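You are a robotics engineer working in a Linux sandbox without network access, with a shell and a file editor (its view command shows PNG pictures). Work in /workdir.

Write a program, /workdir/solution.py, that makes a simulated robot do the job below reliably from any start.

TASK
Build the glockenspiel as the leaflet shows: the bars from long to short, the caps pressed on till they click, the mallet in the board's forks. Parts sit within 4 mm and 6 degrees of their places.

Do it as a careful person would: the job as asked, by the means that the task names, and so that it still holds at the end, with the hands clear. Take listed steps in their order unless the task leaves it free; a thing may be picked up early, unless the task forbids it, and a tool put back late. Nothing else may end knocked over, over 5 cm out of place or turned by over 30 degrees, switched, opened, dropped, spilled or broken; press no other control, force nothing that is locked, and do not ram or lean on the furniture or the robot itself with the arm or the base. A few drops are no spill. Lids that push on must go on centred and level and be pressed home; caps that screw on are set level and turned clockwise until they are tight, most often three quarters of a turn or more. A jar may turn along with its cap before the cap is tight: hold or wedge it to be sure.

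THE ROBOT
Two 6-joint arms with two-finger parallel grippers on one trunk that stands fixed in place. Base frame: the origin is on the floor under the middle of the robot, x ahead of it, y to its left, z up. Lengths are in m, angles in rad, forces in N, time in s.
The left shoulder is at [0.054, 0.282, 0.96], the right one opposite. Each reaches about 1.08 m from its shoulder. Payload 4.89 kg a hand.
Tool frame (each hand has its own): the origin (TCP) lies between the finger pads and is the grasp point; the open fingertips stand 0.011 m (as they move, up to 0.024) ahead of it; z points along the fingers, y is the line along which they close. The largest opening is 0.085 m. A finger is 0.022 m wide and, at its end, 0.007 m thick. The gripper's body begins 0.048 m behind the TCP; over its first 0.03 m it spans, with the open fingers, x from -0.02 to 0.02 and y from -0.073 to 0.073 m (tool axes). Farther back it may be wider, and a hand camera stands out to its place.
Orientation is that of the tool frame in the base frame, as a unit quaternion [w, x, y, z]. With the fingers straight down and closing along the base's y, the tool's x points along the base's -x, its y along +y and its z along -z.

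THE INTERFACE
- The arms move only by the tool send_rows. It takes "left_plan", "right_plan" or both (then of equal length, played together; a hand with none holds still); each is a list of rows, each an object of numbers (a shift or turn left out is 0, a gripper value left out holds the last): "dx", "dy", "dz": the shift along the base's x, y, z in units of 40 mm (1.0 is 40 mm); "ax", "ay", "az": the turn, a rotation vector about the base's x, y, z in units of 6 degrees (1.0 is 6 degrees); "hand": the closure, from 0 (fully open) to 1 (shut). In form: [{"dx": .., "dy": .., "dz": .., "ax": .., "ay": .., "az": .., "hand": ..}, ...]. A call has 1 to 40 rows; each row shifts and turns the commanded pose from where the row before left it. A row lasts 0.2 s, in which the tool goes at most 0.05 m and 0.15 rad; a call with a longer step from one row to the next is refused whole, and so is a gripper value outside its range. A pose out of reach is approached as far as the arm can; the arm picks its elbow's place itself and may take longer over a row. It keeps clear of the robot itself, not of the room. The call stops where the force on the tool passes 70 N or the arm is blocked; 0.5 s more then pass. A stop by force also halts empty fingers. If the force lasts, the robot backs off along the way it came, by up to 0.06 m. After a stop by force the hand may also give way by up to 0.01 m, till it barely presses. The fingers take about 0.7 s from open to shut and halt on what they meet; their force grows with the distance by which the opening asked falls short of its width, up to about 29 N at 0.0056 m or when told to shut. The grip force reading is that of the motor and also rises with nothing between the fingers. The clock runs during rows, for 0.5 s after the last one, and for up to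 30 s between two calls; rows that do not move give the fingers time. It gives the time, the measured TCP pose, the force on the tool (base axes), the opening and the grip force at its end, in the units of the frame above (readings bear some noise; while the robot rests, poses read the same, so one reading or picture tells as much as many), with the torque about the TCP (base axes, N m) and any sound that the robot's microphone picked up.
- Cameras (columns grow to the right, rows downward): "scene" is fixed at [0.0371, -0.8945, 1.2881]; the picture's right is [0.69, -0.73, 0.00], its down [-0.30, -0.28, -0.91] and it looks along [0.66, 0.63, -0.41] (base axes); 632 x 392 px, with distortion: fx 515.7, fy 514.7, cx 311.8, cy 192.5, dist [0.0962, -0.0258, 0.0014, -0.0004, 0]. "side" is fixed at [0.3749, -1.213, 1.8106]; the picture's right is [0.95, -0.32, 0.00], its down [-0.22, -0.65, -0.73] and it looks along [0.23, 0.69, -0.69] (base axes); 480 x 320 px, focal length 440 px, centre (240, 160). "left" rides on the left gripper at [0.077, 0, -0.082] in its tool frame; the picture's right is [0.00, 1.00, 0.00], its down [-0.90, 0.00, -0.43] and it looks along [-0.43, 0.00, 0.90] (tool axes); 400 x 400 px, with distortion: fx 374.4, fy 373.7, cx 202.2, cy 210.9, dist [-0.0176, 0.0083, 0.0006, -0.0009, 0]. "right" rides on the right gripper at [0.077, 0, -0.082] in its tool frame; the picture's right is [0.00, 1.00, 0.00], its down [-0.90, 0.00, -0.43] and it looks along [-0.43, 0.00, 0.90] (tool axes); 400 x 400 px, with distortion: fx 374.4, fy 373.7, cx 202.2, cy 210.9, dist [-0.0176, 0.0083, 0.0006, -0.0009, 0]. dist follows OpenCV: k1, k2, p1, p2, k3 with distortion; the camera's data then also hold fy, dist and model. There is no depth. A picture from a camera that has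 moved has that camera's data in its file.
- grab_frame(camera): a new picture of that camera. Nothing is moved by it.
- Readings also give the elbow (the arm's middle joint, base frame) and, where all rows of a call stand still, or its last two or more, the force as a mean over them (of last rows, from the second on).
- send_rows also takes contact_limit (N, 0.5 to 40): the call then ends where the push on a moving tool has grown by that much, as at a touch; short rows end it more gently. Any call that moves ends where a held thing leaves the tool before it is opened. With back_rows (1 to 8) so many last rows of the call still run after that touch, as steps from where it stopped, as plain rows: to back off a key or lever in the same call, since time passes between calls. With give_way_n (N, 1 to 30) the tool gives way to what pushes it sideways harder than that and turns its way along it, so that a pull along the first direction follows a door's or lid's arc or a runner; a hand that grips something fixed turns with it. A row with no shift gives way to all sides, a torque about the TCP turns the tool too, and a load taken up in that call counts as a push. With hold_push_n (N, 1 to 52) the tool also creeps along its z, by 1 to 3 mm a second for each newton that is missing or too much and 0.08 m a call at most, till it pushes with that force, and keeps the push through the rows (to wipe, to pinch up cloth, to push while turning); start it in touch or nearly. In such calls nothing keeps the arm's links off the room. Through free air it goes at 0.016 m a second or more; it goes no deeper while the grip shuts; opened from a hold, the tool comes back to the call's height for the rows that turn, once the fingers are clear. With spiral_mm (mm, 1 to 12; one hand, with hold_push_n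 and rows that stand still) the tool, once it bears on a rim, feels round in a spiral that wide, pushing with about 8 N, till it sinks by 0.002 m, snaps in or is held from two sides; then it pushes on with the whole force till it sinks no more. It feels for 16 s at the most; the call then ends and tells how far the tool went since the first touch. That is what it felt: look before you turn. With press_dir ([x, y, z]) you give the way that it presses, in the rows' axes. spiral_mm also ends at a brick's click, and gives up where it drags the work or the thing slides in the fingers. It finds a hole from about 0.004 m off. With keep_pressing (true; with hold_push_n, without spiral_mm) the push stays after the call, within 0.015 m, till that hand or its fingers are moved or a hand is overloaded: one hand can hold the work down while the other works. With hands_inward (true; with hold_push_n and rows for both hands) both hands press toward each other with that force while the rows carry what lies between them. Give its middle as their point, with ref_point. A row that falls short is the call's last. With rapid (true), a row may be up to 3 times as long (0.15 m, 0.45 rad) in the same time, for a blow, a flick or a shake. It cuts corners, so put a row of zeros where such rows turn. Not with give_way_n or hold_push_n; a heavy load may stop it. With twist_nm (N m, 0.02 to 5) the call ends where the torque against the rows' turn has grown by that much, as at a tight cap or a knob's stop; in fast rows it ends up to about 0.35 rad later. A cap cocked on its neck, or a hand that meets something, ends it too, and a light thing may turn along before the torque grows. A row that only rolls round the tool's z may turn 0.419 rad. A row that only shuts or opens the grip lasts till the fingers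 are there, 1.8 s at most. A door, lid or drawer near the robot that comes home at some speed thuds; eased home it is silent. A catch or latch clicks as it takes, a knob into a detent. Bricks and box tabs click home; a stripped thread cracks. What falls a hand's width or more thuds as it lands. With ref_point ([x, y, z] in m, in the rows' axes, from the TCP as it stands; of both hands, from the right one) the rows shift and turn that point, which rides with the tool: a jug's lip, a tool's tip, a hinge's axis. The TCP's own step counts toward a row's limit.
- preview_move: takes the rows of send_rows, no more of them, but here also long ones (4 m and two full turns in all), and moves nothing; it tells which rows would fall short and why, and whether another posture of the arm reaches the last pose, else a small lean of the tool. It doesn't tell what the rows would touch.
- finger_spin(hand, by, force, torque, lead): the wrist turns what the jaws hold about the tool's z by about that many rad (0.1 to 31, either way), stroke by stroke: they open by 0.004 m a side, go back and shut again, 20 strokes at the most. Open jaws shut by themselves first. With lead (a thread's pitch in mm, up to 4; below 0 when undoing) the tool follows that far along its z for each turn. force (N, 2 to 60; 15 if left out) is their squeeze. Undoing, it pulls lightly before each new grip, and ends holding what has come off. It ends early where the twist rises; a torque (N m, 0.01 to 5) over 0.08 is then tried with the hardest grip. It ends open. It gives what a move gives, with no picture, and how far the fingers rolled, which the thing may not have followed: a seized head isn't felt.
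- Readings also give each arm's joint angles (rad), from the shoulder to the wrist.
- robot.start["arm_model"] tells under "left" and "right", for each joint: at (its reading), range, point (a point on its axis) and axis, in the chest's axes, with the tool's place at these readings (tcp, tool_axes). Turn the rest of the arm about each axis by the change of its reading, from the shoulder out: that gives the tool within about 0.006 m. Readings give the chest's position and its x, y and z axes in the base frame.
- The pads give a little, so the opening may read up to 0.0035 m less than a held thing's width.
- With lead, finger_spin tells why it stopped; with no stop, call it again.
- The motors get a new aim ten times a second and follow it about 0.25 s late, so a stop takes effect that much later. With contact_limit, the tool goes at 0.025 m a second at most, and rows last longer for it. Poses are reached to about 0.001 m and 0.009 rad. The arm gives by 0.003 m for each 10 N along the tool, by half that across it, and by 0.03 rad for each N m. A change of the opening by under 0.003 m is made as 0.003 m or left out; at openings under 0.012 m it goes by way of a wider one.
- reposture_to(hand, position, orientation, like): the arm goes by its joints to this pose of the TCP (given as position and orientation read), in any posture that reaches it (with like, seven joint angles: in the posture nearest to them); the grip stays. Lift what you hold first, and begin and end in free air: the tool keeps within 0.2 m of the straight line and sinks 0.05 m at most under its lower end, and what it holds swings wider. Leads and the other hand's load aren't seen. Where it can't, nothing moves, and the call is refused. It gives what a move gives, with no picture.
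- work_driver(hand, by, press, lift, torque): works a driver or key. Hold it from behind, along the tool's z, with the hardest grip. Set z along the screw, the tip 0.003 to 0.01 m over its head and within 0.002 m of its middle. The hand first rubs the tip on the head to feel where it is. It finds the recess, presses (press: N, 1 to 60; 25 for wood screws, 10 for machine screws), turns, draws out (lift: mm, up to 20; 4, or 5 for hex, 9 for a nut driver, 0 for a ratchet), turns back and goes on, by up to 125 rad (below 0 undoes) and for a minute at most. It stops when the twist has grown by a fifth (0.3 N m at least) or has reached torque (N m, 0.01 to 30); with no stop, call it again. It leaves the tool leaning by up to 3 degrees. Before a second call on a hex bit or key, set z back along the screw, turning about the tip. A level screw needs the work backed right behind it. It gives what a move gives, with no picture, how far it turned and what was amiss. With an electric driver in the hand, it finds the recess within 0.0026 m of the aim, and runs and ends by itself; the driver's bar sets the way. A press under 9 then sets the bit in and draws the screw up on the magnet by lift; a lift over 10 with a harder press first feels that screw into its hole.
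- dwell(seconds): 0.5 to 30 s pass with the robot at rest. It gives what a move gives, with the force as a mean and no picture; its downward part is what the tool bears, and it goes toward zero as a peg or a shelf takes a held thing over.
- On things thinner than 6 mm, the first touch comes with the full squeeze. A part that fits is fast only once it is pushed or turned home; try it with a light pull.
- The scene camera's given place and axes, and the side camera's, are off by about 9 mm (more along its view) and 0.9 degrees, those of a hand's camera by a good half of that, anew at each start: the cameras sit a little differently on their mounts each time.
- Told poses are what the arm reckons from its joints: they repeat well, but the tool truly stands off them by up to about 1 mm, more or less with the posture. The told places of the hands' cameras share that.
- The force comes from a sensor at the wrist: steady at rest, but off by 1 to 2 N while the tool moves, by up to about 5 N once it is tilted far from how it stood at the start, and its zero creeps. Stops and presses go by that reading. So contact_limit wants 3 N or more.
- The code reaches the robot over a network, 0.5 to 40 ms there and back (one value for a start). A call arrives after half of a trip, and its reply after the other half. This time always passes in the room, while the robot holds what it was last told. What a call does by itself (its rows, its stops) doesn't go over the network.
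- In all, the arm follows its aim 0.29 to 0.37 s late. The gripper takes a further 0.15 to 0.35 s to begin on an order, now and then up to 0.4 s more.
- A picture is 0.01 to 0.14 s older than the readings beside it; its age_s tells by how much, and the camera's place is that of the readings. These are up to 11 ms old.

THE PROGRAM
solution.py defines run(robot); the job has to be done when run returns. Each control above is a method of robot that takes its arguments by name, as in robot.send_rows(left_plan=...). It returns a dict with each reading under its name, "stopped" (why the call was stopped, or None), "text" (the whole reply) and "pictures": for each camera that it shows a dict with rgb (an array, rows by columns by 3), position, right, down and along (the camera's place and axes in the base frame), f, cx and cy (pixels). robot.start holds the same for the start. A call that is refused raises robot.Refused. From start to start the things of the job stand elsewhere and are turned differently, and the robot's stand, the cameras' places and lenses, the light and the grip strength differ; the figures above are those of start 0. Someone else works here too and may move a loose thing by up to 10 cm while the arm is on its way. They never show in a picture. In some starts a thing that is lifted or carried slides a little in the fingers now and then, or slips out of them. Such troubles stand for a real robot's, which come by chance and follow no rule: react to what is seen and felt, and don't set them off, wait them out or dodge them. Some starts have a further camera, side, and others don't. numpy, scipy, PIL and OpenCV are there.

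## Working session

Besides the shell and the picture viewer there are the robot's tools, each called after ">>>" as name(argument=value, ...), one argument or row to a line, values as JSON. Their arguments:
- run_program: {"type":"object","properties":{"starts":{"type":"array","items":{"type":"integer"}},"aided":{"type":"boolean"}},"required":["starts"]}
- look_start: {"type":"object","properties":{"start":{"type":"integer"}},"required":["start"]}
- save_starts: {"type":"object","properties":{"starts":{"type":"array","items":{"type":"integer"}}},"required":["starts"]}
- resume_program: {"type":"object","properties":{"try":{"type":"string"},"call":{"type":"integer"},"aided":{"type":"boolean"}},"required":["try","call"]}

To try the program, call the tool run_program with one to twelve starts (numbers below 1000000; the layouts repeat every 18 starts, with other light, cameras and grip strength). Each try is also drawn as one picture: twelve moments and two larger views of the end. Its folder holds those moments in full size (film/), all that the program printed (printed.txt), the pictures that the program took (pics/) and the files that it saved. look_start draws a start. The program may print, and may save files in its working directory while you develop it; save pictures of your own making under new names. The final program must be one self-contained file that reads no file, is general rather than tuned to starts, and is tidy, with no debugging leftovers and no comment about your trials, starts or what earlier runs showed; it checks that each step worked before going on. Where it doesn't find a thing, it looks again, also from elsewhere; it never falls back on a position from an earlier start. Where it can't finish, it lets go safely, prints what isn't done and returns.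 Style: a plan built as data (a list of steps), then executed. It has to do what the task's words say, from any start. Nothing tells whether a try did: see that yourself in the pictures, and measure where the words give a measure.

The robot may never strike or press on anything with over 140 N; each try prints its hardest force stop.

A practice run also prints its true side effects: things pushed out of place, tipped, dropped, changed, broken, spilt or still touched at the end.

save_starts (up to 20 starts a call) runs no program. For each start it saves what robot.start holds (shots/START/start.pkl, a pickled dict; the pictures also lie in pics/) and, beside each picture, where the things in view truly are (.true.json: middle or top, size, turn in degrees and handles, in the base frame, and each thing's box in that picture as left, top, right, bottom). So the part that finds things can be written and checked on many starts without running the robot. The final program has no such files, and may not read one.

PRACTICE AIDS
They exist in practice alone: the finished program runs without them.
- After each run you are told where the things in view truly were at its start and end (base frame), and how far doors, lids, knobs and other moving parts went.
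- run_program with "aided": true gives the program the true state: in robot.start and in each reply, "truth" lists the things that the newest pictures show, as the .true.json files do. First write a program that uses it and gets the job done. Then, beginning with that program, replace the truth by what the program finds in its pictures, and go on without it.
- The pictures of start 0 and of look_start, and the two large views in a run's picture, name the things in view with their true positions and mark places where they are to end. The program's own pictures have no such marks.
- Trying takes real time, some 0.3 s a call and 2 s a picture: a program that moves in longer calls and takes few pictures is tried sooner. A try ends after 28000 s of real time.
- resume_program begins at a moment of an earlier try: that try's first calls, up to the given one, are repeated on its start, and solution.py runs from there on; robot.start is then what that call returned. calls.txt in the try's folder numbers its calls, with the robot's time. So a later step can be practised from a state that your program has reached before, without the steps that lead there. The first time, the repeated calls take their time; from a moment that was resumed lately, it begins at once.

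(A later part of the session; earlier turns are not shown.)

```bash
cd /workdir && cat src/e_arms.py && grep -n -A45 "^DROP" runs/046_start214/log.txt | cut -c1-210 | head -120
```

```text
# ---------------------------------------------------------------- the arms

ROW_SHIFT, ROW_TURN, CALL_ROWS = 40 * MM, 6 * DEG, 40
FLANGE, WRIST_SIDE, WRIST_AHEAD = 0.242, 0.134, 0.1
LEAST_STRETCH, MOST_STRETCH, MOST_ROLL = 0.18, 0.808, 160 * DEG
USUAL_TABLE = 0.72  # only where the search begins: each arm measures the table's height for itself


class Trouble(Exception):
    """Something went wrong that another try may mend."""


def between(start, end, share):
    """The pose this share of the way from one pose to another."""
    matrix = pose(turn=share * turn_of(end @ inverse(start))) @ start
    matrix[:3, 3] = start[:3, 3] + share * (end - start)[:3, 3]
    return matrix


def rows_between(start, end, pace):
    """Rows that lead straight from one pose to another; at pace 1 they are as long as is still smooth."""
    shift, turn = (end - start)[:3, 3] / ROW_SHIFT, turn_of(end @ inverse(start)) / ROW_TURN
    count = int(max(np.linalg.norm(shift), np.linalg.norm(turn) / 1.25) / pace) + 1
    return [dict(zip(("dx", "dy", "dz", "ax", "ay", "az"), (np.r_[shift, turn] / count).tolist()))] * count


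class Arm:
    """One arm with its gripper and camera."""

    def __init__(self, robot, side):
        self.robot, self.side, self.reading = robot, side, robot.start
        self.sign = 1 if side == "left" else -1
        self.base = np.add(robot.start["chest position"], robot.start["arm_model"][side]["point"][0])
        self.camera, self.table = Camera(), USUAL_TABLE
        self.snapped = self.bumped = False
        self.misses = []  # tool poses at which a part wasn't got
        self.mount = inverse(self.tool) @ told_pose(robot.start["pictures"][side])

    def read(self, name):
        return self.reading[f"{self.side}_{name}"]

    @property
    def tool(self):
        return pose(self.read("position"), Rotation.from_quat(np.roll(self.read("orientation"), -1)).as_rotvec())

    @property
    def opening(self):
        return self.read("width")

    @property
    def burden(self):
        return -self.read("contact_force")[2]

    def posture(self, tool):
        """How far the arm is stretched, and its wrist rolled, with the tool at this pose."""
        wrist = tool[:3, 3] - FLANGE * tool[:3, 2] - self.base
        swing = np.arctan2(wrist[1], wrist[0]) + self.sign * np.arcsin(min(1, WRIST_SIDE / np.hypot(*wrist[:2])))
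        link = unit(np.cross(tool[:3, 2], heading(swing + np.pi / 2)))
        forearm_end = wrist - WRIST_AHEAD * link
        stretch = np.hypot(forearm_end @ heading(swing), forearm_end[2])
        return stretch, np.arctan2(link @ tool[:3, 1], -link @ tool[:3, 0])

    def reaches(self, tool):
        stretch, roll = self.posture(tool)
        return LEAST_STRETCH < stretch < MOST_STRETCH and abs(roll) < MOST_ROLL

    def bearing(self, place):
        return np.arctan2(*(place - self.base)[1::-1])

    def send(self, rows, **options):
        """Play the rows; tells why they were stopped, if they were."""
        for first in range(0, len(rows), CALL_ROWS):
            plan = {f"{self.side}_plan": rows[first:first + CALL_ROWS]}
            self.reading = self.robot.send_rows(**plan, **options)
            self.snapped |= any(sound in str(self.reading.get("heard")) for sound in ("snap", "click"))
            if self.reading["stopped"]:
                self.bumped |= "passed its limit" in self.reading["stopped"]
                return self.reading["stopped"]
        return None

    def move(self, *poses, pace=1.0, opening=None, **options):
        """Go straight from pose to pose, setting the opening on the way if one is given; after a bump, by feel."""
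        if self.bumped:
            options.setdefault("contact_limit", 15.0)
        rows = [row for leg in zip((self.tool, *poses), poses) for row in rows_between(*leg, pace)]
        if opening is not None:
            rows[0] = {**rows[0], "hand": 1 - opening / FULL_OPENING}
        return self.send(rows, **options)

    def grip(self, opening):
        self.send([{"hand": 1 - opening / FULL_OPENING}])

    def look(self):
        picture = self.robot.grab_frame(camera=self.side)["pictures"][self.side]
        return View(picture, self.camera).behind([(self.tool, box) for box in finger_boxes(self.opening)])

    def settle(self, target, points):
        """Go to the target, and anew from above till these points of the tool's frame are right over their places."""
        self.move(target, pace=0.4)
        for _ in range(5):
            if apart(apply(self.tool, points), apply(target, points)).max() < 0.45 * MM:
                return
            aim = between(self.tool, target, 0.7)
            self.move(raised(aim, 8 * MM) @ pose(turn=np.array([0.7, 0.7, 1.2]) * DEG), aim, pace=0.12)

    def parking(self, swing):
        """A pose close to the arm's base and high up, in this direction or farther out."""
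        swing = self.sign * max(self.sign * swing, 5 * DEG)
        return shifted(stance(swing), self.base + 0.38 * heading(swing) + 0.17 * UP)

    def viewpoint(self, target, distance, yaw, lean, cant=0.0):
        """The tool pose at which the camera has the target in the clear middle of its picture."""
        tool = stance(yaw, lean, cant)
        return shifted(tool, target - apply(tool @ self.mount, (0, -0.08 * distance, distance)))
261:DROP #67 red rail (775.6 -231.6 782.5|y13.9 t0.5)
262-   #68 _align r n1  t126 [ 774.  -231.9  813. ] F [-0.5, 0.2, -0.2] w0.0   
263-TROUBLE #68 (let go)
264-   #69 travel r n9  t128 [646.4 -92.6 998.2] F [0.0, -0.7, -0.3] w85.3   
265-   #71 travel r n5  t130 [ 734.7 -139.5 1029.6] F [-0.5, 0.4, 0.1] w85.3   
266-   #73 travel r n7  t132 [ 780.  -316.7 1030.4] F [-0.1, 0.3, 0.0] w85.3   
267-   #75 travel r n7  t134 [ 782.  -488.  1030.2] F [-0.3, 0.2, 0.1] w85.3   
268-   #77 travel r n7  t136 [ 609.3 -473.7 1034.6] F [0.1, -0.1, 0.1] w85.3   
269-   #79 travel r n7  t138 [ 629.7 -274.8 1035.8] F [-0.5, -0.7, 0.0] w85.3   
270-   #81 travel r n9  t141 [ 435.3 -481.8 1129. ] F [0.7, 0.7, 0.1] w85.3   
271-   #82 travel l n15  t145 [651.7 -36.8 999. ] F [0.1, 1.0, 0.0] w85.3   
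272-   #84 travel l n5  t146 [ 746.   -10.7 1031. ] F [-0.5, 0.0, 0.0] w85.3   
273-   #86 travel l n7  t148 [ 827.2  155.7 1029.5] F [-0.3, -0.1, 0.2] w85.3   
274-   #88 travel l n7  t150 [ 862.7  323.3 1030.9] F [-0.3, 0.0, 0.4] w85.3   
275-   #90 travel l n7  t153 [ 690.4  345.9 1035.8] F [0.3, 0.2, 0.4] w85.3   
276-   #92 travel l n7  t155 [ 672.   142.6 1035.8] F [0.1, 0.3, 0.3] w85.3   
277-  track 1 [72, 70, 74, 80] (774.7 -77.1 718.8|y-90.7 t0.2) d (0.21 -0.35 -0.29|-0.12 -0.14 0.00) sup 0.99
278-  track 1 [72, 70, 74, 80] (774.9 -77.0 718.6|y-90.7 t0.1) d (0.09 -0.17 -0.47|-0.10 -0.11 0.02) sup 0.99
279-  track 1 [72, 70, 74, 80] (774.7 -77.1 718.8|y-90.7 t0.2) d (12.20 0.08 -0.30|-0.12 -0.14 1.26) sup 0.99
280-  track 1 [72, 70, 74, 80] (774.9 -76.9 718.6|y-90.7 t0.2) d (12.04 0.25 -0.50|-0.10 -0.12 1.27) sup 0.99
281-  track 1 [72, 70, 74, 80] (517.7 -66.0 719.0|y-83.7 t0.0) d (1.18 -1.37 -0.08|-0.01 0.00 8.31) sup 0.29
282-  track 1 [72, 70, 74, 80] (517.5 -65.6 719.1|y-83.9 t0.0) d (0.81 -1.58 -0.04|-0.00 -0.00 8.14) sup 0.30
283-  fit candidates red rail [74, 72, 80] (780.9 -249.4 734.7|y2.6 t91.3) d (-0.46 7.62 -2.04|1.27 0.01 -0.03) sup 0.63 n790
284-  fit candidates red rail [80, 74, 72] (716.2 -252.4 734.7|y2.6 t91.1) d (-0.06 7.64 -1.93|1.11 0.11 0.03) sup 0.59 n626
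285-  fit candidates green rail [74, 80, 72] (775.5 -296.6 719.1|y0.3 t0.0) d (0.63 -0.61 -0.01|0.00 0.00 0.32) sup 0.85 n807
286-  fit candidates green rail [74, 80, 72] (775.4 -296.2 719.2|y0.3 t1.2) d (-0.08 0.41 0.09|1.17 0.01 0.00) sup 0.85 n807
287-  fit candidates green rail [74, 72, 76] (839.7 -296.3 719.3|y0.3 t0.0) d (-1.20 -0.28 0.22|0.00 0.03 0.29) sup 0.76 n537
288-  fit candidates green rail [74, 72, 76] (839.0 -295.8 720.0|y0.3 t1.2) d (-0.67 0.42 0.66|1.13 0.44 0.04) sup 0.78 n547
289-  fit candidates green rail [80, 74, 72] (711.6 -296.9 719.1|y0.2 t0.0) d (2.75 -0.91 -0.01|0.00 -0.01 0.24) sup 0.68 n536
290-  fit candidates green rail [80, 74, 72] (711.7 -296.6 718.9|y0.3 t0.8) d (0.05 0.26 -0.21|0.78 -0.31 0.02) sup 0.67 n530
291-  fit candidates green rail [74, 76, 72] (903.9 -296.0 719.2|y0.2 t0.0) d (-2.97 -0.01 0.10|0.00 0.02 0.23) sup 0.63 n378
292-  fit candidates green rail [74, 76, 72] (903.3 -295.8 719.0|y0.2 t0.8) d (-0.59 0.16 -0.20|0.42 0.68 -0.03) sup 0.64 n381
293-  fit candidates red bar [91, 93] (666.0 274.6 731.3|y-0.3 t0.0) d (-0.86 0.53 0.19|0.00 0.00 -0.32) sup 1.00 n349
294-  fit seek_holes  [91, 93] (666.0 274.6 731.3|y-0.3 t0.0) d (0.00 -0.00 -0.00|0.00 -0.00 0.00) sup 1.00 n64
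295-  fit candidates red bar [91, 93] (627.9 274.8 731.3|y-0.4 t0.0) d (3.04 0.77 0.18|0.00 -0.01 -0.42) sup 0.69 n225
296-  fit candidates red bar [91, 93] (628.0 274.8 732.0|y-0.4 t0.2) d (0.08 -0.02 0.68|-0.16 -0.05 0.05) sup 0.70 n228
297-  fit seek_holes  [91, 93] (627.9 274.8 731.3|y-0.4 t0.0) d (-0.00 0.00 0.00|-0.00 0.00 -0.00) sup 0.44 n28
298-  fit candidates red bar [91, 93] (710.3 274.3 731.3|y-0.2 t0.0) d (1.36 0.30 0.18|0.00 0.01 -0.22) sup 0.65 n219
299-  fit candidates red bar [91, 93] (710.2 274.4 732.1|y-0.2 t0.2) d (-0.06 0.02 0.83|-0.15 -0.11 0.02) sup 0.65 n221
300-  fit seek_holes  [91, 93] (710.3 274.3 731.3|y-0.2 t0.0) d (0.00 0.00 0.00|-0.00 0.00 -0.00) sup 0.61 n38
301-  fit candidates red bar [91, 93] (578.5 275.3 731.2|y179.3 t0.0) d (4.28 1.98 0.11|-0.00 0.01 3.31) sup 0.61 n145
302-  fit candidates red bar [91, 93] (578.4 275.3 731.9|y179.4 t0.1) d (0.10 0.09 0.74|0.06 -0.04 0.09) sup 0.61 n143
303-  fit seek_holes  [91, 93] (578.5 275.3 731.2|y179.3 t0.0) d (0.00 0.00 0.00|-0.00 0.00 -0.00) sup 0.69 n34
304-  fit seek_holes  [91, 89, 87] (754.4 274.0 731.1|y179.8 t0.0) d (-0.00 -0.00 -0.00|0.00 -0.00 0.00) sup 0.62 n40
305-  fit candidates red bar [74, 80, 72] (738.8 -283.0 731.1|y2.6 t0.0) d (5.94 -5.00 0.05|-0.00 0.00 2.63) sup 0.68 n194
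306-  fit candidates red bar [74, 80, 72] (747.4 -282.7 731.9|y2.6 t0.3) d (8.54 -0.07 0.75|-0.16 0.25 0.02) sup 0.72 n207
```

```bash
cd /workdir && cat src/f_grasps.py src/f_turning.py
```

```text
# ---------------------------------------------------------------- choosing a grasp

LEANS = np.arange(-15, 46, 5) * DEG
CANTS = np.array([0, -6, 6, -12, 12, -17, 17, -22, 22]) * DEG
SPARES = mm(16, 9)
RELEASE_SPARE = 7 * MM
# A bar is let go this far over its seat, since the fingers are as thick as the gap to the next bar.
DROPS = {"rail": 0.0, "bar": 7.5 * MM, "cap": 0.0, "mallet": 0.5 * MM}


@dataclass
class Grasp:
    """`held` is the part's pose in the tool frame; the turns say which of its like sides is taken and seated.

    With a `path` of tool poses, the part isn't seated but laid down along it. `may_turn` says that it does
    no harm if the part turns between the pads.
    """
    part: Part
    arm: Arm
    held: np.ndarray
    width: float
    opening: float
    pick_turn: float = 0.0
    seat_turn: float = 0.0
    nudge: tuple = (0, 0, 0)
    path: list = None
    may_turn: bool = False

    @property
    def load(self):
        return self.part.room(self.held)

    @property
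    def pose(self):
        """The held part's pose in the base frame."""
        return self.arm.tool @ self.held


def grip_pose(hold, lean, cant, offset, facing, floor):
    """The tool's pose in a part's frame: the covered piece of the pads centred on it, the tips over the floor."""
    tool = stance(facing, lean, cant)
    pad = apply(tool, [(x, 0, tip_reach(hold.width) - back) for x in np.linspace(-PAD_HALF, PAD_HALF, 12)
                       for back in np.linspace(0, PAD_LENGTH, 39)])
    lowest = min(apply(tool, corners(box))[:, 2].min() for box in finger_boxes(hold.width + SPARES[-1]))
    height = max(hold.low - hold.width / 4 * abs(np.sin(cant)) - pad[:, 2].min(), floor + 1.2 * MM - lowest)
    covered = pad[pad[:, 2] + height < max(hold.high, pad[:, 2].min() + height + MM)].mean(0)
    return shifted(tool, (offset - covered[0], -covered[1], height))


def bites(hold, grip):
    """Tells whether both pads get far enough down the part."""
    tips = [[(x, side * hold.width / 2, tip_reach(hold.width)) for x in (-PAD_HALF, PAD_HALF)] for side in (-1, 1)]
    return apply(grip, tips)[..., 2].min(1).max() < hold.shallowest


def over(tool, height, load=()):
    """The tool pose, raised as far as needed to have the hand and its load at this height or above."""
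    lowest = min(apply(frame, corners(box))[:, 2].min() for frame, box in carried(tool, hand_room(0) + list(load)))
    return raised(tool, max(0, height - lowest))


def withdrawn(tool, distance):
    """The tool pose, moved as nearly upward as it can be with the pads keeping to their planes."""
    return shifted(tool, distance * unit(UP - tool[2, 1] * tool[:3, 1]))


def crowding(tool, opening, room):
    """A cost for how near the hand comes to things; infinite if it would touch one."""
    gap = gaps(carried(tool, hand_room(opening)), room).min(0)
    return np.inf if gap.min() < 0.3 * MM else 12 * np.sum(ramp(-gap, -6 * MM, 0) ** 2)


def pinches(tool, width, room):
    """Tells whether the fingers, shutting to this width, would take hold of something in the room."""
    jaws = np.array([(-PAD_HALF, PAD_HALF), (-width / 2 - 4 * MM, width / 2 + 4 * MM), (0, tip_reach(width) - MM)])
    return gaps([(tool, jaws)], room).min() < 0


def strain(arm, tool):
    """A cost for how awkward a pose is for the arm; infinite if it is out of reach."""
    above = raised(tool, 30 * MM)
    if not arm.reaches(above):
        return np.inf
    stretch, roll = arm.posture(above)
    near_limit = max(ramp(stretch, 0.77, MOST_STRETCH), ramp(-stretch, -0.23, -LEAST_STRETCH))
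    return 60 * near_limit ** 2 + 10 * stretch + 4 * roll ** 2


def wariness(arm, tool):
    """A cost for how like a pose is to those at which the arm has missed a part."""
    def unlike(miss):
        sines = np.linalg.norm(np.cross(tool[:3, 1:3].T, miss[:3, 1:3].T), axis=1)
        return np.linalg.norm((tool - miss) @ (0, 0, tip_reach(0), 1)) / (20 * MM) + sines.sum()

    return sum(30 * max(0, 1 - unlike(miss)) for miss in arm.misses)


def best_turn(arm, frame, turns, grip, openings, room):
    """Cost, turn and opening with which the arm gets best at a part that lies at this pose."""
    tools = [turned(frame, turn) @ grip for turn in turns]
    options = [(strain(arm, tool) + wariness(arm, tool) + 5 * rank, turn, opening, tool)
               for turn, tool in zip(turns, tools) for rank, opening in enumerate(openings)]
    best = np.inf, None, None
    for cost, turn, opening, tool in sorted(options, key=lambda option: option[0]):
        if cost < best[0]:
            best = min(best, (cost + crowding(tool, opening, room), turn, opening), key=lambda option: option[0])
    return best


def ways_to_hold(part):
    """The ways to hold the part, the plainest first: cost, whether it is shallow, and lean, cant, offset, facing."""
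    hold, thin = part.hold, part.kind in ("bar", "mallet")
    cants, depths = (CANTS, {False: 0, True: 50}) if thin else (CANTS[:1], {False: 0})
    if part.kind == "bar" and part.handled:  # it may lie on another, which mustn't come along
        depths[False] = 150
    facings = {np.pi: 0, 0.0: 40} if part.kind == "mallet" else {0.0: 0}  # the camera is best on the ball's side
    liked_lean, offset_cost = (15, 0.7) if part.kind == "bar" else (5, 0.2)
    ways = []
    for shallow, lean, cant, offset, facing in product(depths, LEANS, cants, hold.offsets, facings):
        slant = abs(lean / DEG - liked_lean)
        cost = 0.5 * slant + 0.03 * slant ** 2 + 3 * abs(cant) / DEG + offset_cost * abs(offset - hold.offsets[0]) / MM
        ways.append((cost + facings[facing] + depths[shallow], shallow, (lean, cant, offset, facing)))
    return sorted(ways)


def plan_grasp(part, goal, arms, room):
    """The easiest grasp by which one arm can take the part and bring it to the goal; None if there is none."""
    hold = part.hold
    best_cost, best = np.inf, None
    for (cost, shallow, way), arm in product(ways_to_hold(part), arms):
        if cost >= best_cost:
            break
        grip = grip_pose(hold, *way, floor=part.boxes[0][2, 0] if shallow else arm.table - part.pose[2, 3])
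        if not bites(hold, grip) or gaps([(grip, box) for box in BODY_BOXES], part.room(np.eye(4))).min() < 2 * MM:
            continue
        seat_cost, seat_turn, _ = best_turn(arm, raised(goal, DROPS[part.kind]), hold.turns, grip,
                                            [hold.width + RELEASE_SPARE], room)
        if cost + seat_cost < best_cost:
            turns = [turn for turn in hold.turns if not pinches(turned(part.pose, turn) @ grip, hold.width, room)]
            pick_cost, pick_turn, opening = best_turn(arm, part.pose, turns, grip, hold.width + SPARES, room)
            if cost + seat_cost + pick_cost < best_cost:
                best_cost = cost + seat_cost + pick_cost
                best = Grasp(part, arm, inverse(grip), hold.width, opening, pick_turn, seat_turn)
    return best


def plan_press(top, arms, room):
    """An arm, and the pose in which its shut fingertips bear on this point: if need be, with their rim."""
    leans = sorted(LEANS, key=lambda lean: (lean < 0, abs(lean)))
    yaws = np.array([0, 30, -30, 60, -60, 90, -90]) * DEG
    for aside, yaw, lean, arm in product(mm(0, -6, 6, -10, 10), yaws, leans, arms):
        tool = stance(arm.bearing(top) + yaw, lean)
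        tool = shifted(tool, top - apply(tool, (0.8 * PAD_HALF * np.sign(lean), aside, tip_reach(0))))
        if strain(arm, tool) < 25 + 4 * yaw ** 2 and crowding(raised(tool, 3 * MM), 0, room) < np.inf:
            return arm, tool
    raise Trouble("no hand gets at the cap's top")


# ---------------------------------------------------------------- turning a part that lies wrong
# It is taken at one lean of the tool and laid down at another; the difference turns it. Each pair of leans
# has its cost. Like leans, and the shiftings of long parts, only move it to where the arm gets at it better.

CAP_LEANS = [(-55, 35, 0), (35, -55, 5), (-45, 35, 10), (-40, 35, 20), (30, -45, 25),
             (0, 0, 200), (15, 15, 200), (30, 15, 200), (30, 30, 200)]
RAIL_LEANS = [(8, -65, 0), (0, -68, 15)]
BAR_LEANS = [(25, -75, 5), (35, -65, 0), (-35, 65, 10), (-45, 55, 10)]
SHIFT_BITES = [(5, 0), (2.2, 15), (0.5, 40)]  # how much deeper than needed the pads reach (mm), and the cost
# The piece of the table that has to be free for it.
CLEARINGS = {"cap": mm((-20, 20), (-20, 20), (0, 20)), "rail": mm((-152, 152), (-15, 15), (0, 30)),
             "bar": mm((-110, 100), (-20, 20), (0, 30)), "mallet": mm((-115, 115), (-20, 20), (0, 30))}


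@dataclass
class Turning:
    """Its cost, the width between the pads, the tool's pose at the part, and its path in a clearing's frame."""
    cost: float
    width: float
    pick: np.ndarray
    path: list
    may_turn: bool = False


def with_point_at(tool, point, place):
    """The tool, shifted to have a point of its own frame at this place."""
    return shifted(tool, place - apply(tool, point))


def touching_down(tool, load, x=0.0):
    """The tool, shifted to have the lowest edge of a box that it holds on the ground, at this x."""
    frame, box = load
    points = apply(tool @ frame, corners(box))
    return shifted(tool, (x, 0, -MM) - points[points[:, 2].argsort()[:2]].mean(0))


def cap_turnings(cap):
    """A cap is turned by about a quarter turn toward upright."""
    middle, top = apply(cap.pose, CAP_MIDDLE), cap.pose[:3, 2]
    along = np.arctan2(top[1], top[0])
    for first, second, cost in CAP_LEANS:
        lean, aside = first * DEG, first / 55 * 5 * MM
        depth = (5.3 * MM - (PAD_HALF - abs(aside)) * abs(np.sin(lean))) / np.cos(lean)
        point = (aside, 0, tip_reach(cap.hold.width) - depth)
        drop = over(with_point_at(stance(0, second * DEG), point, CAP_MIDDLE), 1.5 * MM)
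        for turn in np.arange(12) * 30 * DEG if top[2] < -0.9 or first == second else HALF_TURNS:
            pick = with_point_at(stance(along + turn, lean), point, middle)
            if (drop @ inverse(pick) @ cap.pose)[2, 2] > top[2] - 0.3:
                yield Turning(cost + 100 * abs(np.sin(2 * turn)) * np.hypot(*top[:2]), cap.hold.width, pick, [drop])


def rail_turnings(rail):
    """A rail on its side is taken by two of its pins, and turned so far that it settles upright."""
    ground = rail.pose @ inverse(ON_ITS_SIDE)
    pins = Hold(*mm(PIN_XS[1] - PIN_XS[0] + 4, 0, 16, 7))
    for (first, second, cost), pair in product(RAIL_LEANS, (0, -1, 1, -2, 2)):
        grip = grip_pose(pins, first * DEG, 0, 0, np.pi / 2, 0)
        front = apply(grip, [(x, 0, tip_reach(pins.width)) for x in (-PAD_HALF, PAD_HALF)])[:, 1].max()
        pick = ground @ shifted(grip, (pair * BAR_PITCH * MM, -1.3 * MM - front, 0))
        drop = touching_down(stance(np.pi / 2, second * DEG), rail.room(inverse(pick) @ rail.pose)[0])
        yield Turning(cost + 15 * abs(pair), pins.width, pick, [over(drop, 1.5 * MM)])


def bar_turnings(bar):
    """A bar is taken by one end and set on the other, leaning over; it then swivels between the pads till it lies."""
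    half = bar.boxes[0][0, 1]
    for (first, second, cost), turn in product(BAR_LEANS, HALF_TURNS):
        way, reach = np.sign(first), 2 * half - 15 * MM
        pivot = np.array([way * (half - reach), 0, BAR_TOP / 2 * MM])
        grip = grip_pose(bar.hold, first * DEG, 0, pivot[0], 0, 0)
        pick, point = turned(bar.pose, turn) @ grip, apply(inverse(grip), pivot)
        touch = touching_down(stance(0, second * DEG), bar.room(inverse(grip))[0], -way * 0.1)
        foot = apply(touch, point) * (1, 1, 0)
        path = [with_point_at(stance(0, second * DEG * (1 - share)), point,
                              foot + reach * np.array([way * np.sin(share * np.pi / 2), 0, np.cos(share * np.pi / 2)]))
                for share in np.arange(1, 7) / 6]
        yield Turning(cost, bar.hold.width, pick, [touch] + [over(tool, 3 * MM) for tool in path])


def shiftings(part):
    """A long part is taken crosswise, anywhere along it, and laid down as nearly flat as the hand can."""
    box, others, along = part.boxes[0], part.room()[1:], part.pose[:3, 0]
    axis, across = pose(apply(part.pose, box.mean(1))), unit(np.cross(UP, along))
    axis[:3, :3] = np.c_[along, across, np.cross(along, across)]
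    steps, least_bite = np.ptp(box[0]) // (BAR_PITCH * MM), box[2, 1] - part.hold.shallowest
    period = 2 * np.pi if part.kind == "bar" else np.pi / 2  # the roll from one side that it may rest on to the next
    for turn, cant in product(HALF_TURNS, np.arange(-48, 49, 6) * DEG):
        frame = turned(axis, turn) @ pose(turn=(cant, 0, 0))
        lie = inverse(frame) @ part.pose
        _, y, z = apply(lie, corners(box)).T
        pinched = min(z[y > y.max() - 3 * MM].max(), z[y < y.min() + 3 * MM].max())
        roll = (np.arctan2(-lie[1, 2], lie[2, 2]) + period / 2) % period - period / 2
        for (bite, more), lean in product(SHIFT_BITES, np.array([0, 15, 30, -15]) * DEG):
            hold = Hold(np.ptp(y), pinched - least_bite - bite * MM, z.max(), pinched)
            cost = 200 + more + (abs(lean) + abs(cant)) / DEG + 100 * abs(np.sin(2 * roll))
            grip = grip_pose(hold, lean, 0, 0, 0, -np.inf)
            rest = pose(turn=(np.clip(-roll, -45 * DEG, 45 * DEG), 0, 0))
            drop = over(rest @ grip, 1.5 * MM, part.room(inverse(grip) @ lie) + hand_room(hold.width + RELEASE_SPARE))
            for offset in np.arange(-steps, steps + 1) * BAR_PITCH / 2 * MM:
                pick = frame @ shifted(grip, (offset, 0, 0))
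                if not others or gaps(carried(pick, hand_room(hold.width)), others).min() > MM:
                    yield Turning(cost + 0.4 * abs(offset) / MM, hold.width, pick, [shifted(drop, (offset, 0, 0))],
                                  may_turn=True)


def turnings_of(part):
    if part.kind == "cap":
        yield from cap_turnings(part)
        return
    if part.face_down:
        yield from bar_turnings(part)
    if part.kind == "rail" and part.fallen(part.pose):
        yield from rail_turnings(part)
    yield from shiftings(part)


def plan_turning(part, clearings, arms, room):
    """The easiest grasp that turns the part in one of the clearings (cost and frame); None if there is none."""
    turnings = sorted(turnings_of(part), key=lambda turning: turning.cost)
    best_cost, best = np.inf, None
    for turning, arm, spare in product(turnings, arms, SPARES):
        opening, held = turning.width + spare, inverse(turning.pick) @ part.pose
        cost = turning.cost + strain(arm, turning.pick) + wariness(arm, turning.pick) + (SPARES[0] - spare) / MM
        if cost >= best_cost or pinches(turning.pick, turning.width, room):
            continue
        cost += crowding(turning.pick, opening, room)
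        top = (turning.path[-1] @ held)[:3, 2]
        for more, frame in clearings if cost < best_cost else []:
            path = [frame @ tool for tool in turning.path]
            total = cost + more + 40 * (np.hypot(*top[:2]) + frame[:3, :3] @ top @ heading(arm.bearing(frame[:3, 3])))
            if total < best_cost and (total := total + max(strain(arm, path[end]) for end in (0, -1))) < best_cost:
                total += max(crowding(tool, turning.width + RELEASE_SPARE, room) for tool in path)
                if total < best_cost:
                    best_cost = total
                    best = Grasp(part, arm, held, turning.width, opening, path=path, may_turn=turning.may_turn)
    return best


def way_out(middle, room):
    """The level shift that takes a hemmed-in cap farthest from what stands round it."""
    def freedom(shift):
        way = [(level(middle + share * shift), mm((-5, 5), (-5, 5), (0, 5))) for share in (0.15, 0.3, 0.6, 1)]
        return np.clip(gaps(way, around).min(1), -20 * MM, 15 * MM) @ (4, 3, 2, 1)

    around = [(frame, box) for frame, box in room if apply(frame, corners(box))[:, 2].max() > middle[2] - 4 * MM]
    return max((32 * MM * heading(yaw) for yaw in np.arange(24) * 15 * DEG), key=freedom)
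```

```bash
cd /workdir && cat src/g_bench.py
```

```text
# ---------------------------------------------------------------- the bench: what lies where

CRUISE = 62 * MM
CARRYING_PACE = 0.3  # so that what may fall doesn't roll or tumble far
ELBOW_ROOM = 0.65  # how far to either side of the board the room is taken to be free
# A look: its aim (ahead of a place, and toward the arm's side), the camera's distance, its yaw and lean in degrees.
BOARD_LOOKS = [(0, 0, 0.45, 0, 0), (0, 0.03, 0.33, -50, 10), (-0.05, 0, 0.3, 0, 30), (0, 0, 0.33, 70, 10),
               (-0.14, 0, 0.33, 25, -15)]
STOCK_LOOKS = [(-0.14, 0.03, 0.38, 25, -15), (0.03, 0.03, 0.42, 0, 0), (0.1, 0.22, 0.42, 0, 0),
               (0.12, 0.42, 0.42, 10, 0), (-0.08, 0.42, 0.42, 10, -5), (-0.08, 0.22, 0.42, 30, -5)]
CAP_LOOKS = [(0, 0, 0.19, yaw, 15) for yaw in (-70, 0, 70)]
SEAT_LOOKS = [(0, 0, 0.28, -40, 10), (0, 0, 0.28, 0, 30), (0, 0, 0.28, 50, 10)]
ROUND_LOOKS = [(0, 0, 0.34, -40, 5), (0, 0, 0.34, 0, 28), (0, 0, 0.34, 50, 5)]
LEAFLET_LOOKS = [(0.27, 0, 0.6, 5, 30), (0.27, 0, 0.6, 22, 30)]
SEARCH_SLANTS = [(0, -10), (50, 0)]  # yaw and lean

LEVEL_SLACK = slack((4, 4, 4), (0.1, 0.1, 0.1))
RESTING_SLACK = slack((4, 4, 0.3), (0.1, 0.1, 3))
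FALLEN_SLACK = slack((4, 0.3, 4), (0.1, 3, 0.1))
BOARD_SLACK = slack((3, 3, 0.4), (0.1, 0.1, 1))
PLAY_SLACKS = {"rail": slack((0.4, 0.4, 0.05), (0.02, 0.02, 0.15)), "bar": slack((0.8, 0.8, 0.1), (0.1, 0.1, 0.8)),
               "cap": slack((0.6, 0.6, 0.3), (0.1, 0.1, 0.1)), "mallet": slack((2, 0.7, 0.7), (0.1, 0.3, 0.5))}
DOUBT_SLACK = slack((2, 2, 2), (2, 2, 2))
# The support and the number of edge points with which a loose part counts as found.
EVIDENCE = {"rail": (0.72, 40), "bar": (0.76, 40), "cap": (0.8, 15), "mallet": (0.6, 15)}
HINT = (0.5, 10)
# How a cap may lie: how far it is tipped, and toward where (degrees).
CAP_LIES = [(0, 0), *product([90], range(0, 180, 15)), *product([45], range(0, 360, 30))]


def merit(fit):
    """Ranks the fits of a loose part; one that has it resting on something known gets a bonus."""
    return fit.support * min(1, fit.count / 25) + 0.1 * (fit.slack[:3].min() < MM)


class Bench:
    """The arms, and what is known of the things on the table."""

    def __init__(self, robot):
        self.robot = robot
        self.arms = [Arm(robot, side) for side in ("left", "right")]
        self.board, self.mallet = make_board(), make_mallet()
        self.rails = [make_rail("red", 1), make_rail("green", -1)]
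        self.bars = [make_bar(index) for index in range(8)]
        self.caps = [make_cap(index) for index in range(8)]
        self.parts = [*self.rails, *self.bars, *self.caps, self.mallet]
        self.leaflet = []
        self.ground = None  # the lines round all that lay on the table at first: beyond them, it may end
        self.stands = []  # places where a cap is known to stand on its hole
        self.mirages = []  # places where something only looked like a cap
        self.busy = None  # the arm that is out over the table

    @property
    def table(self):
        return (self.busy or self.arms[0]).table

    @property
    def built(self):
        return [self.board] + [part for part in self.parts if part.fitted]

    @property
    def loose_caps(self):
        return [cap for cap in self.caps if not cap.fitted]

    def facing(self, place):
        """The frame on the table under this place whose x points away from the robot."""
        return level((*place[:2], self.table), np.arctan2(place[1], place[0]))

    def room(self, without=None):
        """The room that everything known takes, but for one part."""
        room = [(raised(np.eye(4), self.table), np.array([(-2, 2), (-2, 2), (-0.1, 0)]))] + self.leaflet
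        if self.board.pose is not None:
            frame = self.facing(self.board.pose[:3, 3])
            room += [(frame, np.array([(-2, 2), (side * ELBOW_ROOM, side * 2), (0, 2)])) for side in (-1, 1)]
        for part in [self.board] + self.parts:
            if part.pose is not None and part is not without:
                room += part.room()
            if part.rack_pose is not None:
                room += [(part.rack_pose, box) for box in part.rack]
        return room

    def clearings(self, part):
        """Frames on the table with room to turn the part, each after a cost for how tight it is; the best first."""
        frame, others, box = self.facing(self.board.pose[:3, 3]), self.room(without=part)[1:], CLEARINGS[part.kind]
        step, yaws = (0.02, 24) if part.kind == "rail" else (0.04, 12)
        places = list(product(np.arange(-0.18, 0.15, 0.04), np.arange(-0.4, 0.41, step), [0]))
        found = []
        for yaw in np.arange(yaws) * 2 * np.pi / yaws:
            frames = [frame @ level(place, yaw) for place in places]
            for gap, free in zip(gaps([(free, box) for free in frames], others).min(1), frames):
                beyond = np.max(apply(free, corners(box))[:, :2] @ self.ground[:, :2].T + self.ground[:, 2])
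                if gap > 0 and beyond < 60 * MM:
                    found.append((40 * ramp(-gap, -25 * MM, 0) + 60 * ramp(beyond, 0, 60 * MM), free))
        return sorted(found, key=lambda clearing: clearing[0])

    # ------------------------------------------------------------ getting about

    def park(self, arm):
        known = self.board.pose is not None
        swing = arm.bearing(self.board.pose[:3, 3]) + arm.sign * 35 * DEG if known else arm.bearing(arm.tool[:3, 3])
        self.travel(arm, arm.parking(swing), opening=FULL_OPENING)
        self.busy = None

    def park_all(self):
        for arm in self.ready_arms():
            self.park(arm)

    def aloft(self, tool, load=()):
        return over(tool, self.table + CRUISE, load)

    def travel(self, arm, target, load=(), opening=None):
        """Go up, across and down to the target, by a way that is in reach and clear of the leaflet."""
        if self.busy not in (None, arm):
            self.park(self.busy)
        self.busy = arm
        start, end = self.aloft(arm.tool, load), self.aloft(target, load)
        shape = hand_room(arm.opening) + list(load)

        def fault(middle):
            way = [between(*leg, share) for leg in ((start, middle), (middle, end)) for share in np.arange(1, 6) / 6]
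            near = [gaps(carried(tool, shape), self.leaflet).min() < 10 * MM for tool in way if self.leaflet]
            return sum(not arm.reaches(tool) for tool in way) + 10 * sum(near)

        half = between(start, end, 0.5)
        inward = -heading(arm.bearing(half[:3, 3]))
        middles = [pose(half[:3, 3] + pull * inward, turn_of(level((0, 0, 0), turn) @ half))
                   for turn in HALF_TURNS for pull in (0, 0.05, 0.1, 0.15, 0.2)]
        middle = self.aloft(middles[0] if fault(middles[0]) == 0 else min(middles, key=fault), load)
        stopped = start[2, 3] > arm.tool[2, 3] + 3 * MM and arm.move(start, pace=0.5)
        stopped = stopped or arm.move(middle, end, target, pace=CARRYING_PACE if load else 1.0, opening=opening)
        if stopped and "left the tool" in stopped:
            raise Trouble("it slipped out of the fingers")
        if stopped or np.linalg.norm((arm.tool - target)[:3, 3]) > 10 * MM:
            raise Trouble(f"the {arm.side} arm didn't get through ({stopped or 'it fell short'})")

    def look_at(self, arm, target, distance, yaw=0.0, lean=0.0):
        """A view of the target, as near to the wished direction as the arm gets; None if it can't be had."""
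        for more in np.arange(0, 46 * DEG - lean, 5 * DEG):
            tool = arm.viewpoint(target, distance, arm.bearing(target) + yaw * (1 - more / (70 * DEG)), lean + more)
            if arm.reaches(tool) and crowding(tool, FULL_OPENING, self.room()) == 0:
                self.travel(arm, tool, opening=FULL_OPENING)
                return arm.look()
        return None

    def tour(self, arm, looks, centre):
        """Views for a list of looks round `centre`."""
        frame = raised(self.facing(centre), centre[2] - self.table)
        views = []
        for ahead, aside, distance, yaw, lean in looks:
            target = apply(frame, (ahead, arm.sign * aside, 0))
            views.append(self.look_at(arm, target, distance, arm.sign * yaw * DEG, lean * DEG))
        return [view for view in views if view]

    def nearer_arm(self, place):
        return min(self.arms, key=lambda arm: apart(arm.base, place) - 0.1 * (arm is self.busy))

    def ready_arms(self):
        """The arms, the one that is out over the table first."""
        return sorted(self.arms, key=lambda arm: arm is not self.busy)

    def arms_by_nearness(self):
        return sorted(self.arms, key=lambda arm: apart(arm.base, self.board.pose[:3, 3]))

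    # ------------------------------------------------------------ surveys

    def board_guesses(self):
        """Places where the board may be, the likeliest first: from the scene camera, then between the hands."""
        picture = self.robot.grab_frame(camera="scene")["pictures"]["scene"]
        view = View(picture, Camera(gains=grey_balance([picture])))
        middle = np.mean([self.robot.start[f"{arm.side}_position"] for arm in self.arms], axis=0)
        fits = [measure(self.board.outline, guess, slack((20, 20, 5), (1, 1, 5)), [view], (6, 4, 3, 2))
                for guess in spot(self.board.patches[0], [view], np.r_[middle[:2], self.table], 0.7, most=5, least=0.1)]
        seen = [fit.pose[:3, 3] for fit in sorted(fits, key=lambda fit: -fit.support) if fit.good(0.5, 50)]
        ahead = np.arctan2(middle[1], middle[0])
        return seen + [0.8 * heading(ahead + turn * DEG) + self.table * UP for turn in (0, -10, 10, -20, 20)]

    def find_board(self):
        self.park_all()
        for place in self.board_guesses():
            for view in self.tour(self.nearer_arm(place), BOARD_LOOKS[:1], place):
                view.camera.gains = grey_balance([view.picture])
                for guess in spot(self.board.patches[0], [view], np.r_[place[:2], self.table], 0.4):
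                    fit = measure(self.board.outline, guess, slack((10, 10, 20), (1, 1, 3)), [view], WIDE)
                    if fit.good(0.72, 280):
                        self.board.pose = level(fit.pose[:3, 3], yaw_of(fit.pose))
                        self.park_all()
                        return
        raise Trouble("the board is nowhere to be seen")

    def calibrate(self, arm):
        """Learn the camera's mounting and the table's height from views of the bare board and of the fingers."""
        views = self.tour(arm, BOARD_LOOKS, self.board.pose[:3, 3])
        if len(views) < 3:
            return
        arm.camera.gains = grey_balance([view.picture for view in views])
        guess = (spot(self.board.patches[0], views, self.board.pose[:3, 3], 0.35, most=1) or [self.board.pose])[0]
        fit = Fit(self.board.outline, guess, slack((10, 10, 20), (0.05, 0.05, 3)), views)
        solve([fit], (20, 14, 10, 6, 4), arm.camera)
        pads = [Fit([Pads(arm.opening)], view.told @ inverse(arm.mount), FIXED_SLACK, [View(view.picture, arm.camera)])
                for view in views]
        solve([fit, *pads], (12, 8, 5, 3, 2, 2), arm.camera)
        if not fit.good(0.8, 600):
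            arm.camera.offset = np.eye(4)
            raise Trouble(f"the {arm.side} camera's views of the board don't agree")
        self.board.pose, arm.table = forks_ahead(fit.pose, views), fit.pose[2, 3]

    def find_leaflet(self):
        for arm in self.arms_by_nearness():
            pair = self.tour(arm, LEAFLET_LOOKS, self.board.pose[:3, 3] + 0.1 * UP)
            self.leaflet = leaflet_room(standing_points(*pair), arm.table) if len(pair) == 2 else []
            if self.leaflet:
                return

    def take_stock(self):
        """Look over the whole table, and find the instrument and all loose parts anew."""
        loose, centre = [part for part in self.parts if not part.fitted], self.board.pose[:3, 3]
        views = [view for arm in self.arms_by_nearness() for view in self.tour(arm, STOCK_LOOKS, centre)]
        self.follow_board(views)
        centre, self.mirages = self.board.pose[:3, 3], []
        for part in loose:
            part.pose = None
        for part in loose:
            if part.kind != "cap":
                self.find(part, views, centre, 0.72)
        for cap, fit in zip(self.loose_caps, self.candidates(make_cap(0), views, centre, 0.72, most=40)):
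            cap.pose = fit.pose

    def find_parts(self):
        self.take_stock()
        self.stands = [cap.pose[:3, 3] for cap in self.caps if cap.pose is not None]
        found = [part for part in [self.board] + self.parts if part.pose is not None]
        outmost = np.vstack([apply(part.pose, corners(part.boxes[0])) for part in found])
        self.ground = ConvexHull(outmost[:, :2]).equations
        for part in self.parts:
            if part.pose is None:
                try:
                    self.search(part)
                except Trouble as trouble:
                    print(f"To be looked for again at its turn: {trouble}.")

    # ------------------------------------------------------------ loose parts

    def among_others(self, part, frame):
        """The part's outline at this pose, less what other parts hide."""
        outline = part.side_outline if part.fallen(frame) else part.outline
        return [Piece(outline, carried(inverse(frame), self.room(without=part)[1:]))]

    def measure_loose(self, part, guess, views, reaches=WIDE):
        """Fit a loose part as lying the way it is guessed to, or higher or tilted if that fits much better."""
        rest = min(self.table + np.array(part.rests), key=lambda height: abs(height - guess[2, 3]))
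        if abs(rest - guess[2, 3]) < 3.5 * MM and tilt_of(guess) < 2 * DEG:
            guess = level((*guess[:2, 3], rest), yaw_of(guess))
        spread = FALLEN_SLACK if part.fallen(guess) else RESTING_SLACK
        fit = measure(self.among_others(part, guess), guess, spread, views, reaches)
        if part.kind != "cap" and not fit.good(0.9):
            guess = aslant(part, guess, views) if part.kind == "bar" and part.handled else fit.pose
            spread = LEVEL_SLACK if part.kind == "mallet" else FOUND_SLACK
            free = measure(self.among_others(part, guess), guess, spread, views, reaches)
            foot = apply(free.pose, corners(part.boxes[0]))[:, 2].min() - self.table
            fit = free if free.support > fit.support + 0.1 and -4 * MM < foot < 60 * MM else fit
        return fit

    def other_caps(self, cap):
        """The middles of the other caps that are known."""
        return [apply(other.pose, CAP_MIDDLE) for other in self.caps if other is not cap and other.pose is not None]

    def may_lie(self, part, guess):
        """Whether something may bear the part at this pose, and a cap's place isn't another's or a mirage's."""
        bearers = [self.room()[0]] + [box for other in self.built if other.kind != "cap" for box in other.room()]
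        known = self.other_caps(part) + self.mirages if part.kind == "cap" else []
        borne = part.rack or gaps(part.room(raised(guess, -3 * MM)), bearers).min() < 0
        return borne and all(apart(guess[:3, 3], place) > CAPS_APART for place in known)

    def candidates(self, part, views, centre, reach, most=20, evidence=None):
        """Good fits of the part round `centre` where no other part is known to be, the best first."""
        fits = []
        for patch, rest in product(part.patches, part.rests):
            guesses = spot(patch, views, np.r_[centre[:2], self.table + rest], reach, most)
            for guess, lie in product(guesses, patch.lies):
                near = showing(views, guess[:3, 3])
                if near and self.may_lie(part, guess @ lie):
                    fits.append(self.measure_loose(part, guess @ lie, near, NARROW if part.kind == "cap" else WIDE))
                    if part.kind == "mallet" and fits[-1].good(0.6):
                        aim_stick(fits[-1], np.pi, 24 * DEG * part.handled)
                    elif part.kind == "bar":
                        seek_holes(fits[-1], part)
            if part.kind != "cap" and any(fit.good(0.9, 60) for fit in fits):
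                break
        others = [other for other in [self.board] + self.parts if other is not part and other.pose is not None]
        if part.kind == "cap":
            taken = [box for other in others for box in other.room()]
        else:
            taken = [other.room()[0] for other in others if other.kind != "cap"]
        for fit in sorted(fits, key=merit, reverse=True):
            overlap = 6 * MM if tilt_of(fit.pose) > 25 * DEG else 3 * MM  # an edge may be down between two bars
            if fit.good(*evidence or EVIDENCE[part.kind]) and gaps(part.room(fit.pose), taken).min() > -overlap:
                taken += part.room(fit.pose)
                yield fit

    def find(self, part, views, centre, reach, evidence=None):
        fit = next(self.candidates(part, views, centre, reach, evidence=evidence), None)
        part.pose = fit.pose if fit else None
        if fit and not part.handled and abs(fit.pose[2, 3] - self.table - part.rests[0]) < 3 * MM:
            part.rack_pose = fit.pose
        return fit is not None

    def confirm(self, part, view):
        """Measure a loose part in a close view; tells whether it lies where it was thought to."""
        was = part.pose
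        fit = self.measure_loose(part, was, [view])
        if fit.good(0.55 if part.kind == "cap" else 0.65):
            part.pose = fit.pose
            return np.linalg.norm((part.pose - was)[:3, 3]) < 7 * MM and tilt_of(inverse(was) @ part.pose) < 8 * DEG
        if not self.find(part, [view], was[:3, 3], 0.2):
            self.search(part, was[:3, 3])
        return False

    def look_round(self, part):
        """Find a long part anew in views from several sides of where it seems to be; tells whether it is there."""
        place = part.pose[:3, 3]
        views = self.tour(self.nearer_arm(place), ROUND_LOOKS, place)
        if apart(place, self.board.pose[:3, 3]) < 0.2:
            self.track(views)
        return self.find(part, views, place, 0.25)

    def stands_upright(self, cap):
        return cap.pose is not None and any(apart(cap.pose[:3, 3], place) < 6 * MM for place in self.stands)

    def forget_stand(self, part):
        self.stands = [place for place in self.stands if apart(part.pose[:3, 3], place) > 6 * MM]

    def lie_of(self, cap, middle, views):
        """The pose of a cap that these close views show near this place; None if they show none."""
        lies = [tipped(level((*middle[:2], rest), yaw * DEG), tip * DEG) for rest in self.table + np.array(cap.rests)
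                if abs(rest - middle[2]) < 20 * MM for tip, yaw in CAP_LIES]
        barred = [place - middle for place in self.other_caps(cap)]
        score, found = max((match(self.among_others(cap, lie), lie, views, barred) for lie in lies),
                           key=lambda tried: tried[0])
        support = np.mean([self.measure_loose(cap, found, [view], NARROW).support for view in views])
        return hole_end(found, views) if score + support > 1.15 and tint(found, views) < 0.27 else None

    def examine(self, cap):
        """See from close by how a cap lies; tells whether it is there at all."""
        middle = apply(cap.pose, CAP_MIDDLE)
        views = self.tour(self.nearer_arm(middle), CAP_LOOKS, middle)
        self.forget_stand(cap)
        cap.pose = self.lie_of(cap, middle, views) if views else None
        if cap.pose is None:
            self.mirages.append(middle)
        elif tilt_of(cap.pose) < 10 * DEG:
            self.stands.append(cap.pose[:3, 3])
        return cap.pose is not None

    def follow_up(self, part, view, place, evidence):
        """Take a closer look at what may be the part in this view; tells whether it is found."""
        if part.kind != "cap":
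            return self.find(part, [view], place, 0.25, evidence) and self.look_round(part)
        while self.find(part, [view], place, 0.25, evidence):
            if self.examine(part):
                return True
        return False

    def search(self, part, near=None):
        """Look for a part round `near`, then all over the table: for a plain sight of it, then for any hint."""
        frame = self.facing(self.board.pose[:3, 3])
        places = [apply(frame, (ahead, aside, 0)) for ahead in (-0.14, 0.1) for aside in (-0.4, -0.2, 0, 0.2, 0.4)]
        looks = []
        if near is not None:
            places.sort(key=lambda place: apart(place, near))
            looks += product(SEARCH_SLANTS, [np.r_[near[:2], self.table]], [HINT])
        looks += [*product(SEARCH_SLANTS[:1], places, [EVIDENCE[part.kind]]), *product(SEARCH_SLANTS, places, [HINT])]
        for (yaw, lean), place, evidence in looks:
            arm = self.nearer_arm(place)
            view = self.look_at(arm, place, 0.34, arm.sign * yaw * DEG, lean * DEG)
            if view and self.follow_up(part, view, place, evidence):
                return
        raise Trouble(f"the {part.name} is nowhere to be seen")

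    # ------------------------------------------------------------ the instrument

    def measure_built(self, views, guess, doubted):
        """Fits for the board and all that is on it: first as one rigid thing, then each part within its play."""
        def outline(part):
            others = [box for other in self.built if other is not part for box in other.room()]
            return [Piece(part.outline, carried(inverse(part.pose), others))]

        board = Fit(outline(self.board), level((*guess[:2, 3], self.table), yaw_of(guess)), BOARD_SLACK, views)
        fits = {part: Fit(outline(part), part.seat, FIXED_SLACK, views, board) for part in self.built[1:]}
        solve([board, *fits.values()], WIDE[:3])
        for part, fit in fits.items():
            fit.slack = DOUBT_SLACK if part in doubted else PLAY_SLACKS[part.kind]
        solve([board, *fits.values()], NARROW)
        if self.mallet in doubted:
            aim_stick(fits[self.mallet], 8 * DEG, 6 * DEG, bias=0.3)
        return {self.board: board, **fits}

    def track(self, views, doubted=(), elsewhere=()):
        """Measure the instrument where it was, or at the one of some other poses that the views bear out best.

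        Gives each part's fit, or None if the views don't show it there.
        """
        def support(fits):
            sure = [fit for part, fit in fits.items() if part not in doubted]
            return sum(fit.found for fit in sure) / max(33, sum(fit.visible for fit in sure))

        fits = max((self.measure_built(views, guess, doubted) for guess in (self.board.pose, *elsewhere)), key=support)
        if support(fits) < 0.6:
            return None
        for part, fit in fits.items():
            part.pose = fit.pose
        return fits

    def follow_board(self, views):
        """Measure the instrument, also where it has been moved since it was last seen."""
        was = self.board.pose
        views = showing(views, was[:3, 3], most=4)
        spotted = [guess if guess[:2, 0] @ was[:2, 0] > 0 else turned(guess, np.pi)
                   for guess in spot(self.board.patches[0], views, was[:3, 3], 0.4, most=2, least=0.1)]
        if not self.track(views, elsewhere=spotted):
            raise Trouble("the board isn't to be seen")

    def goal(self, part):
        """Where the part belongs now: bars and caps go by the pins, the rest by the board."""
        seat = self.board.pose @ part.seat
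        if part.kind in ("bar", "cap") and all(rail.fitted for rail in self.rails):
            index = (self.bars if part.kind == "bar" else self.caps).index(part)
            back, front = (apply(rail.pose, mm(PIN_XS[index], 0, FELT_TOP)) for rail in self.rails)
            if part.kind == "cap":
                return level(back + BAR_TOP * MM * UP, yaw_of(seat))
            return level((back + front) / 2, np.arctan2(*(back - front)[1::-1]))
        return seat
```

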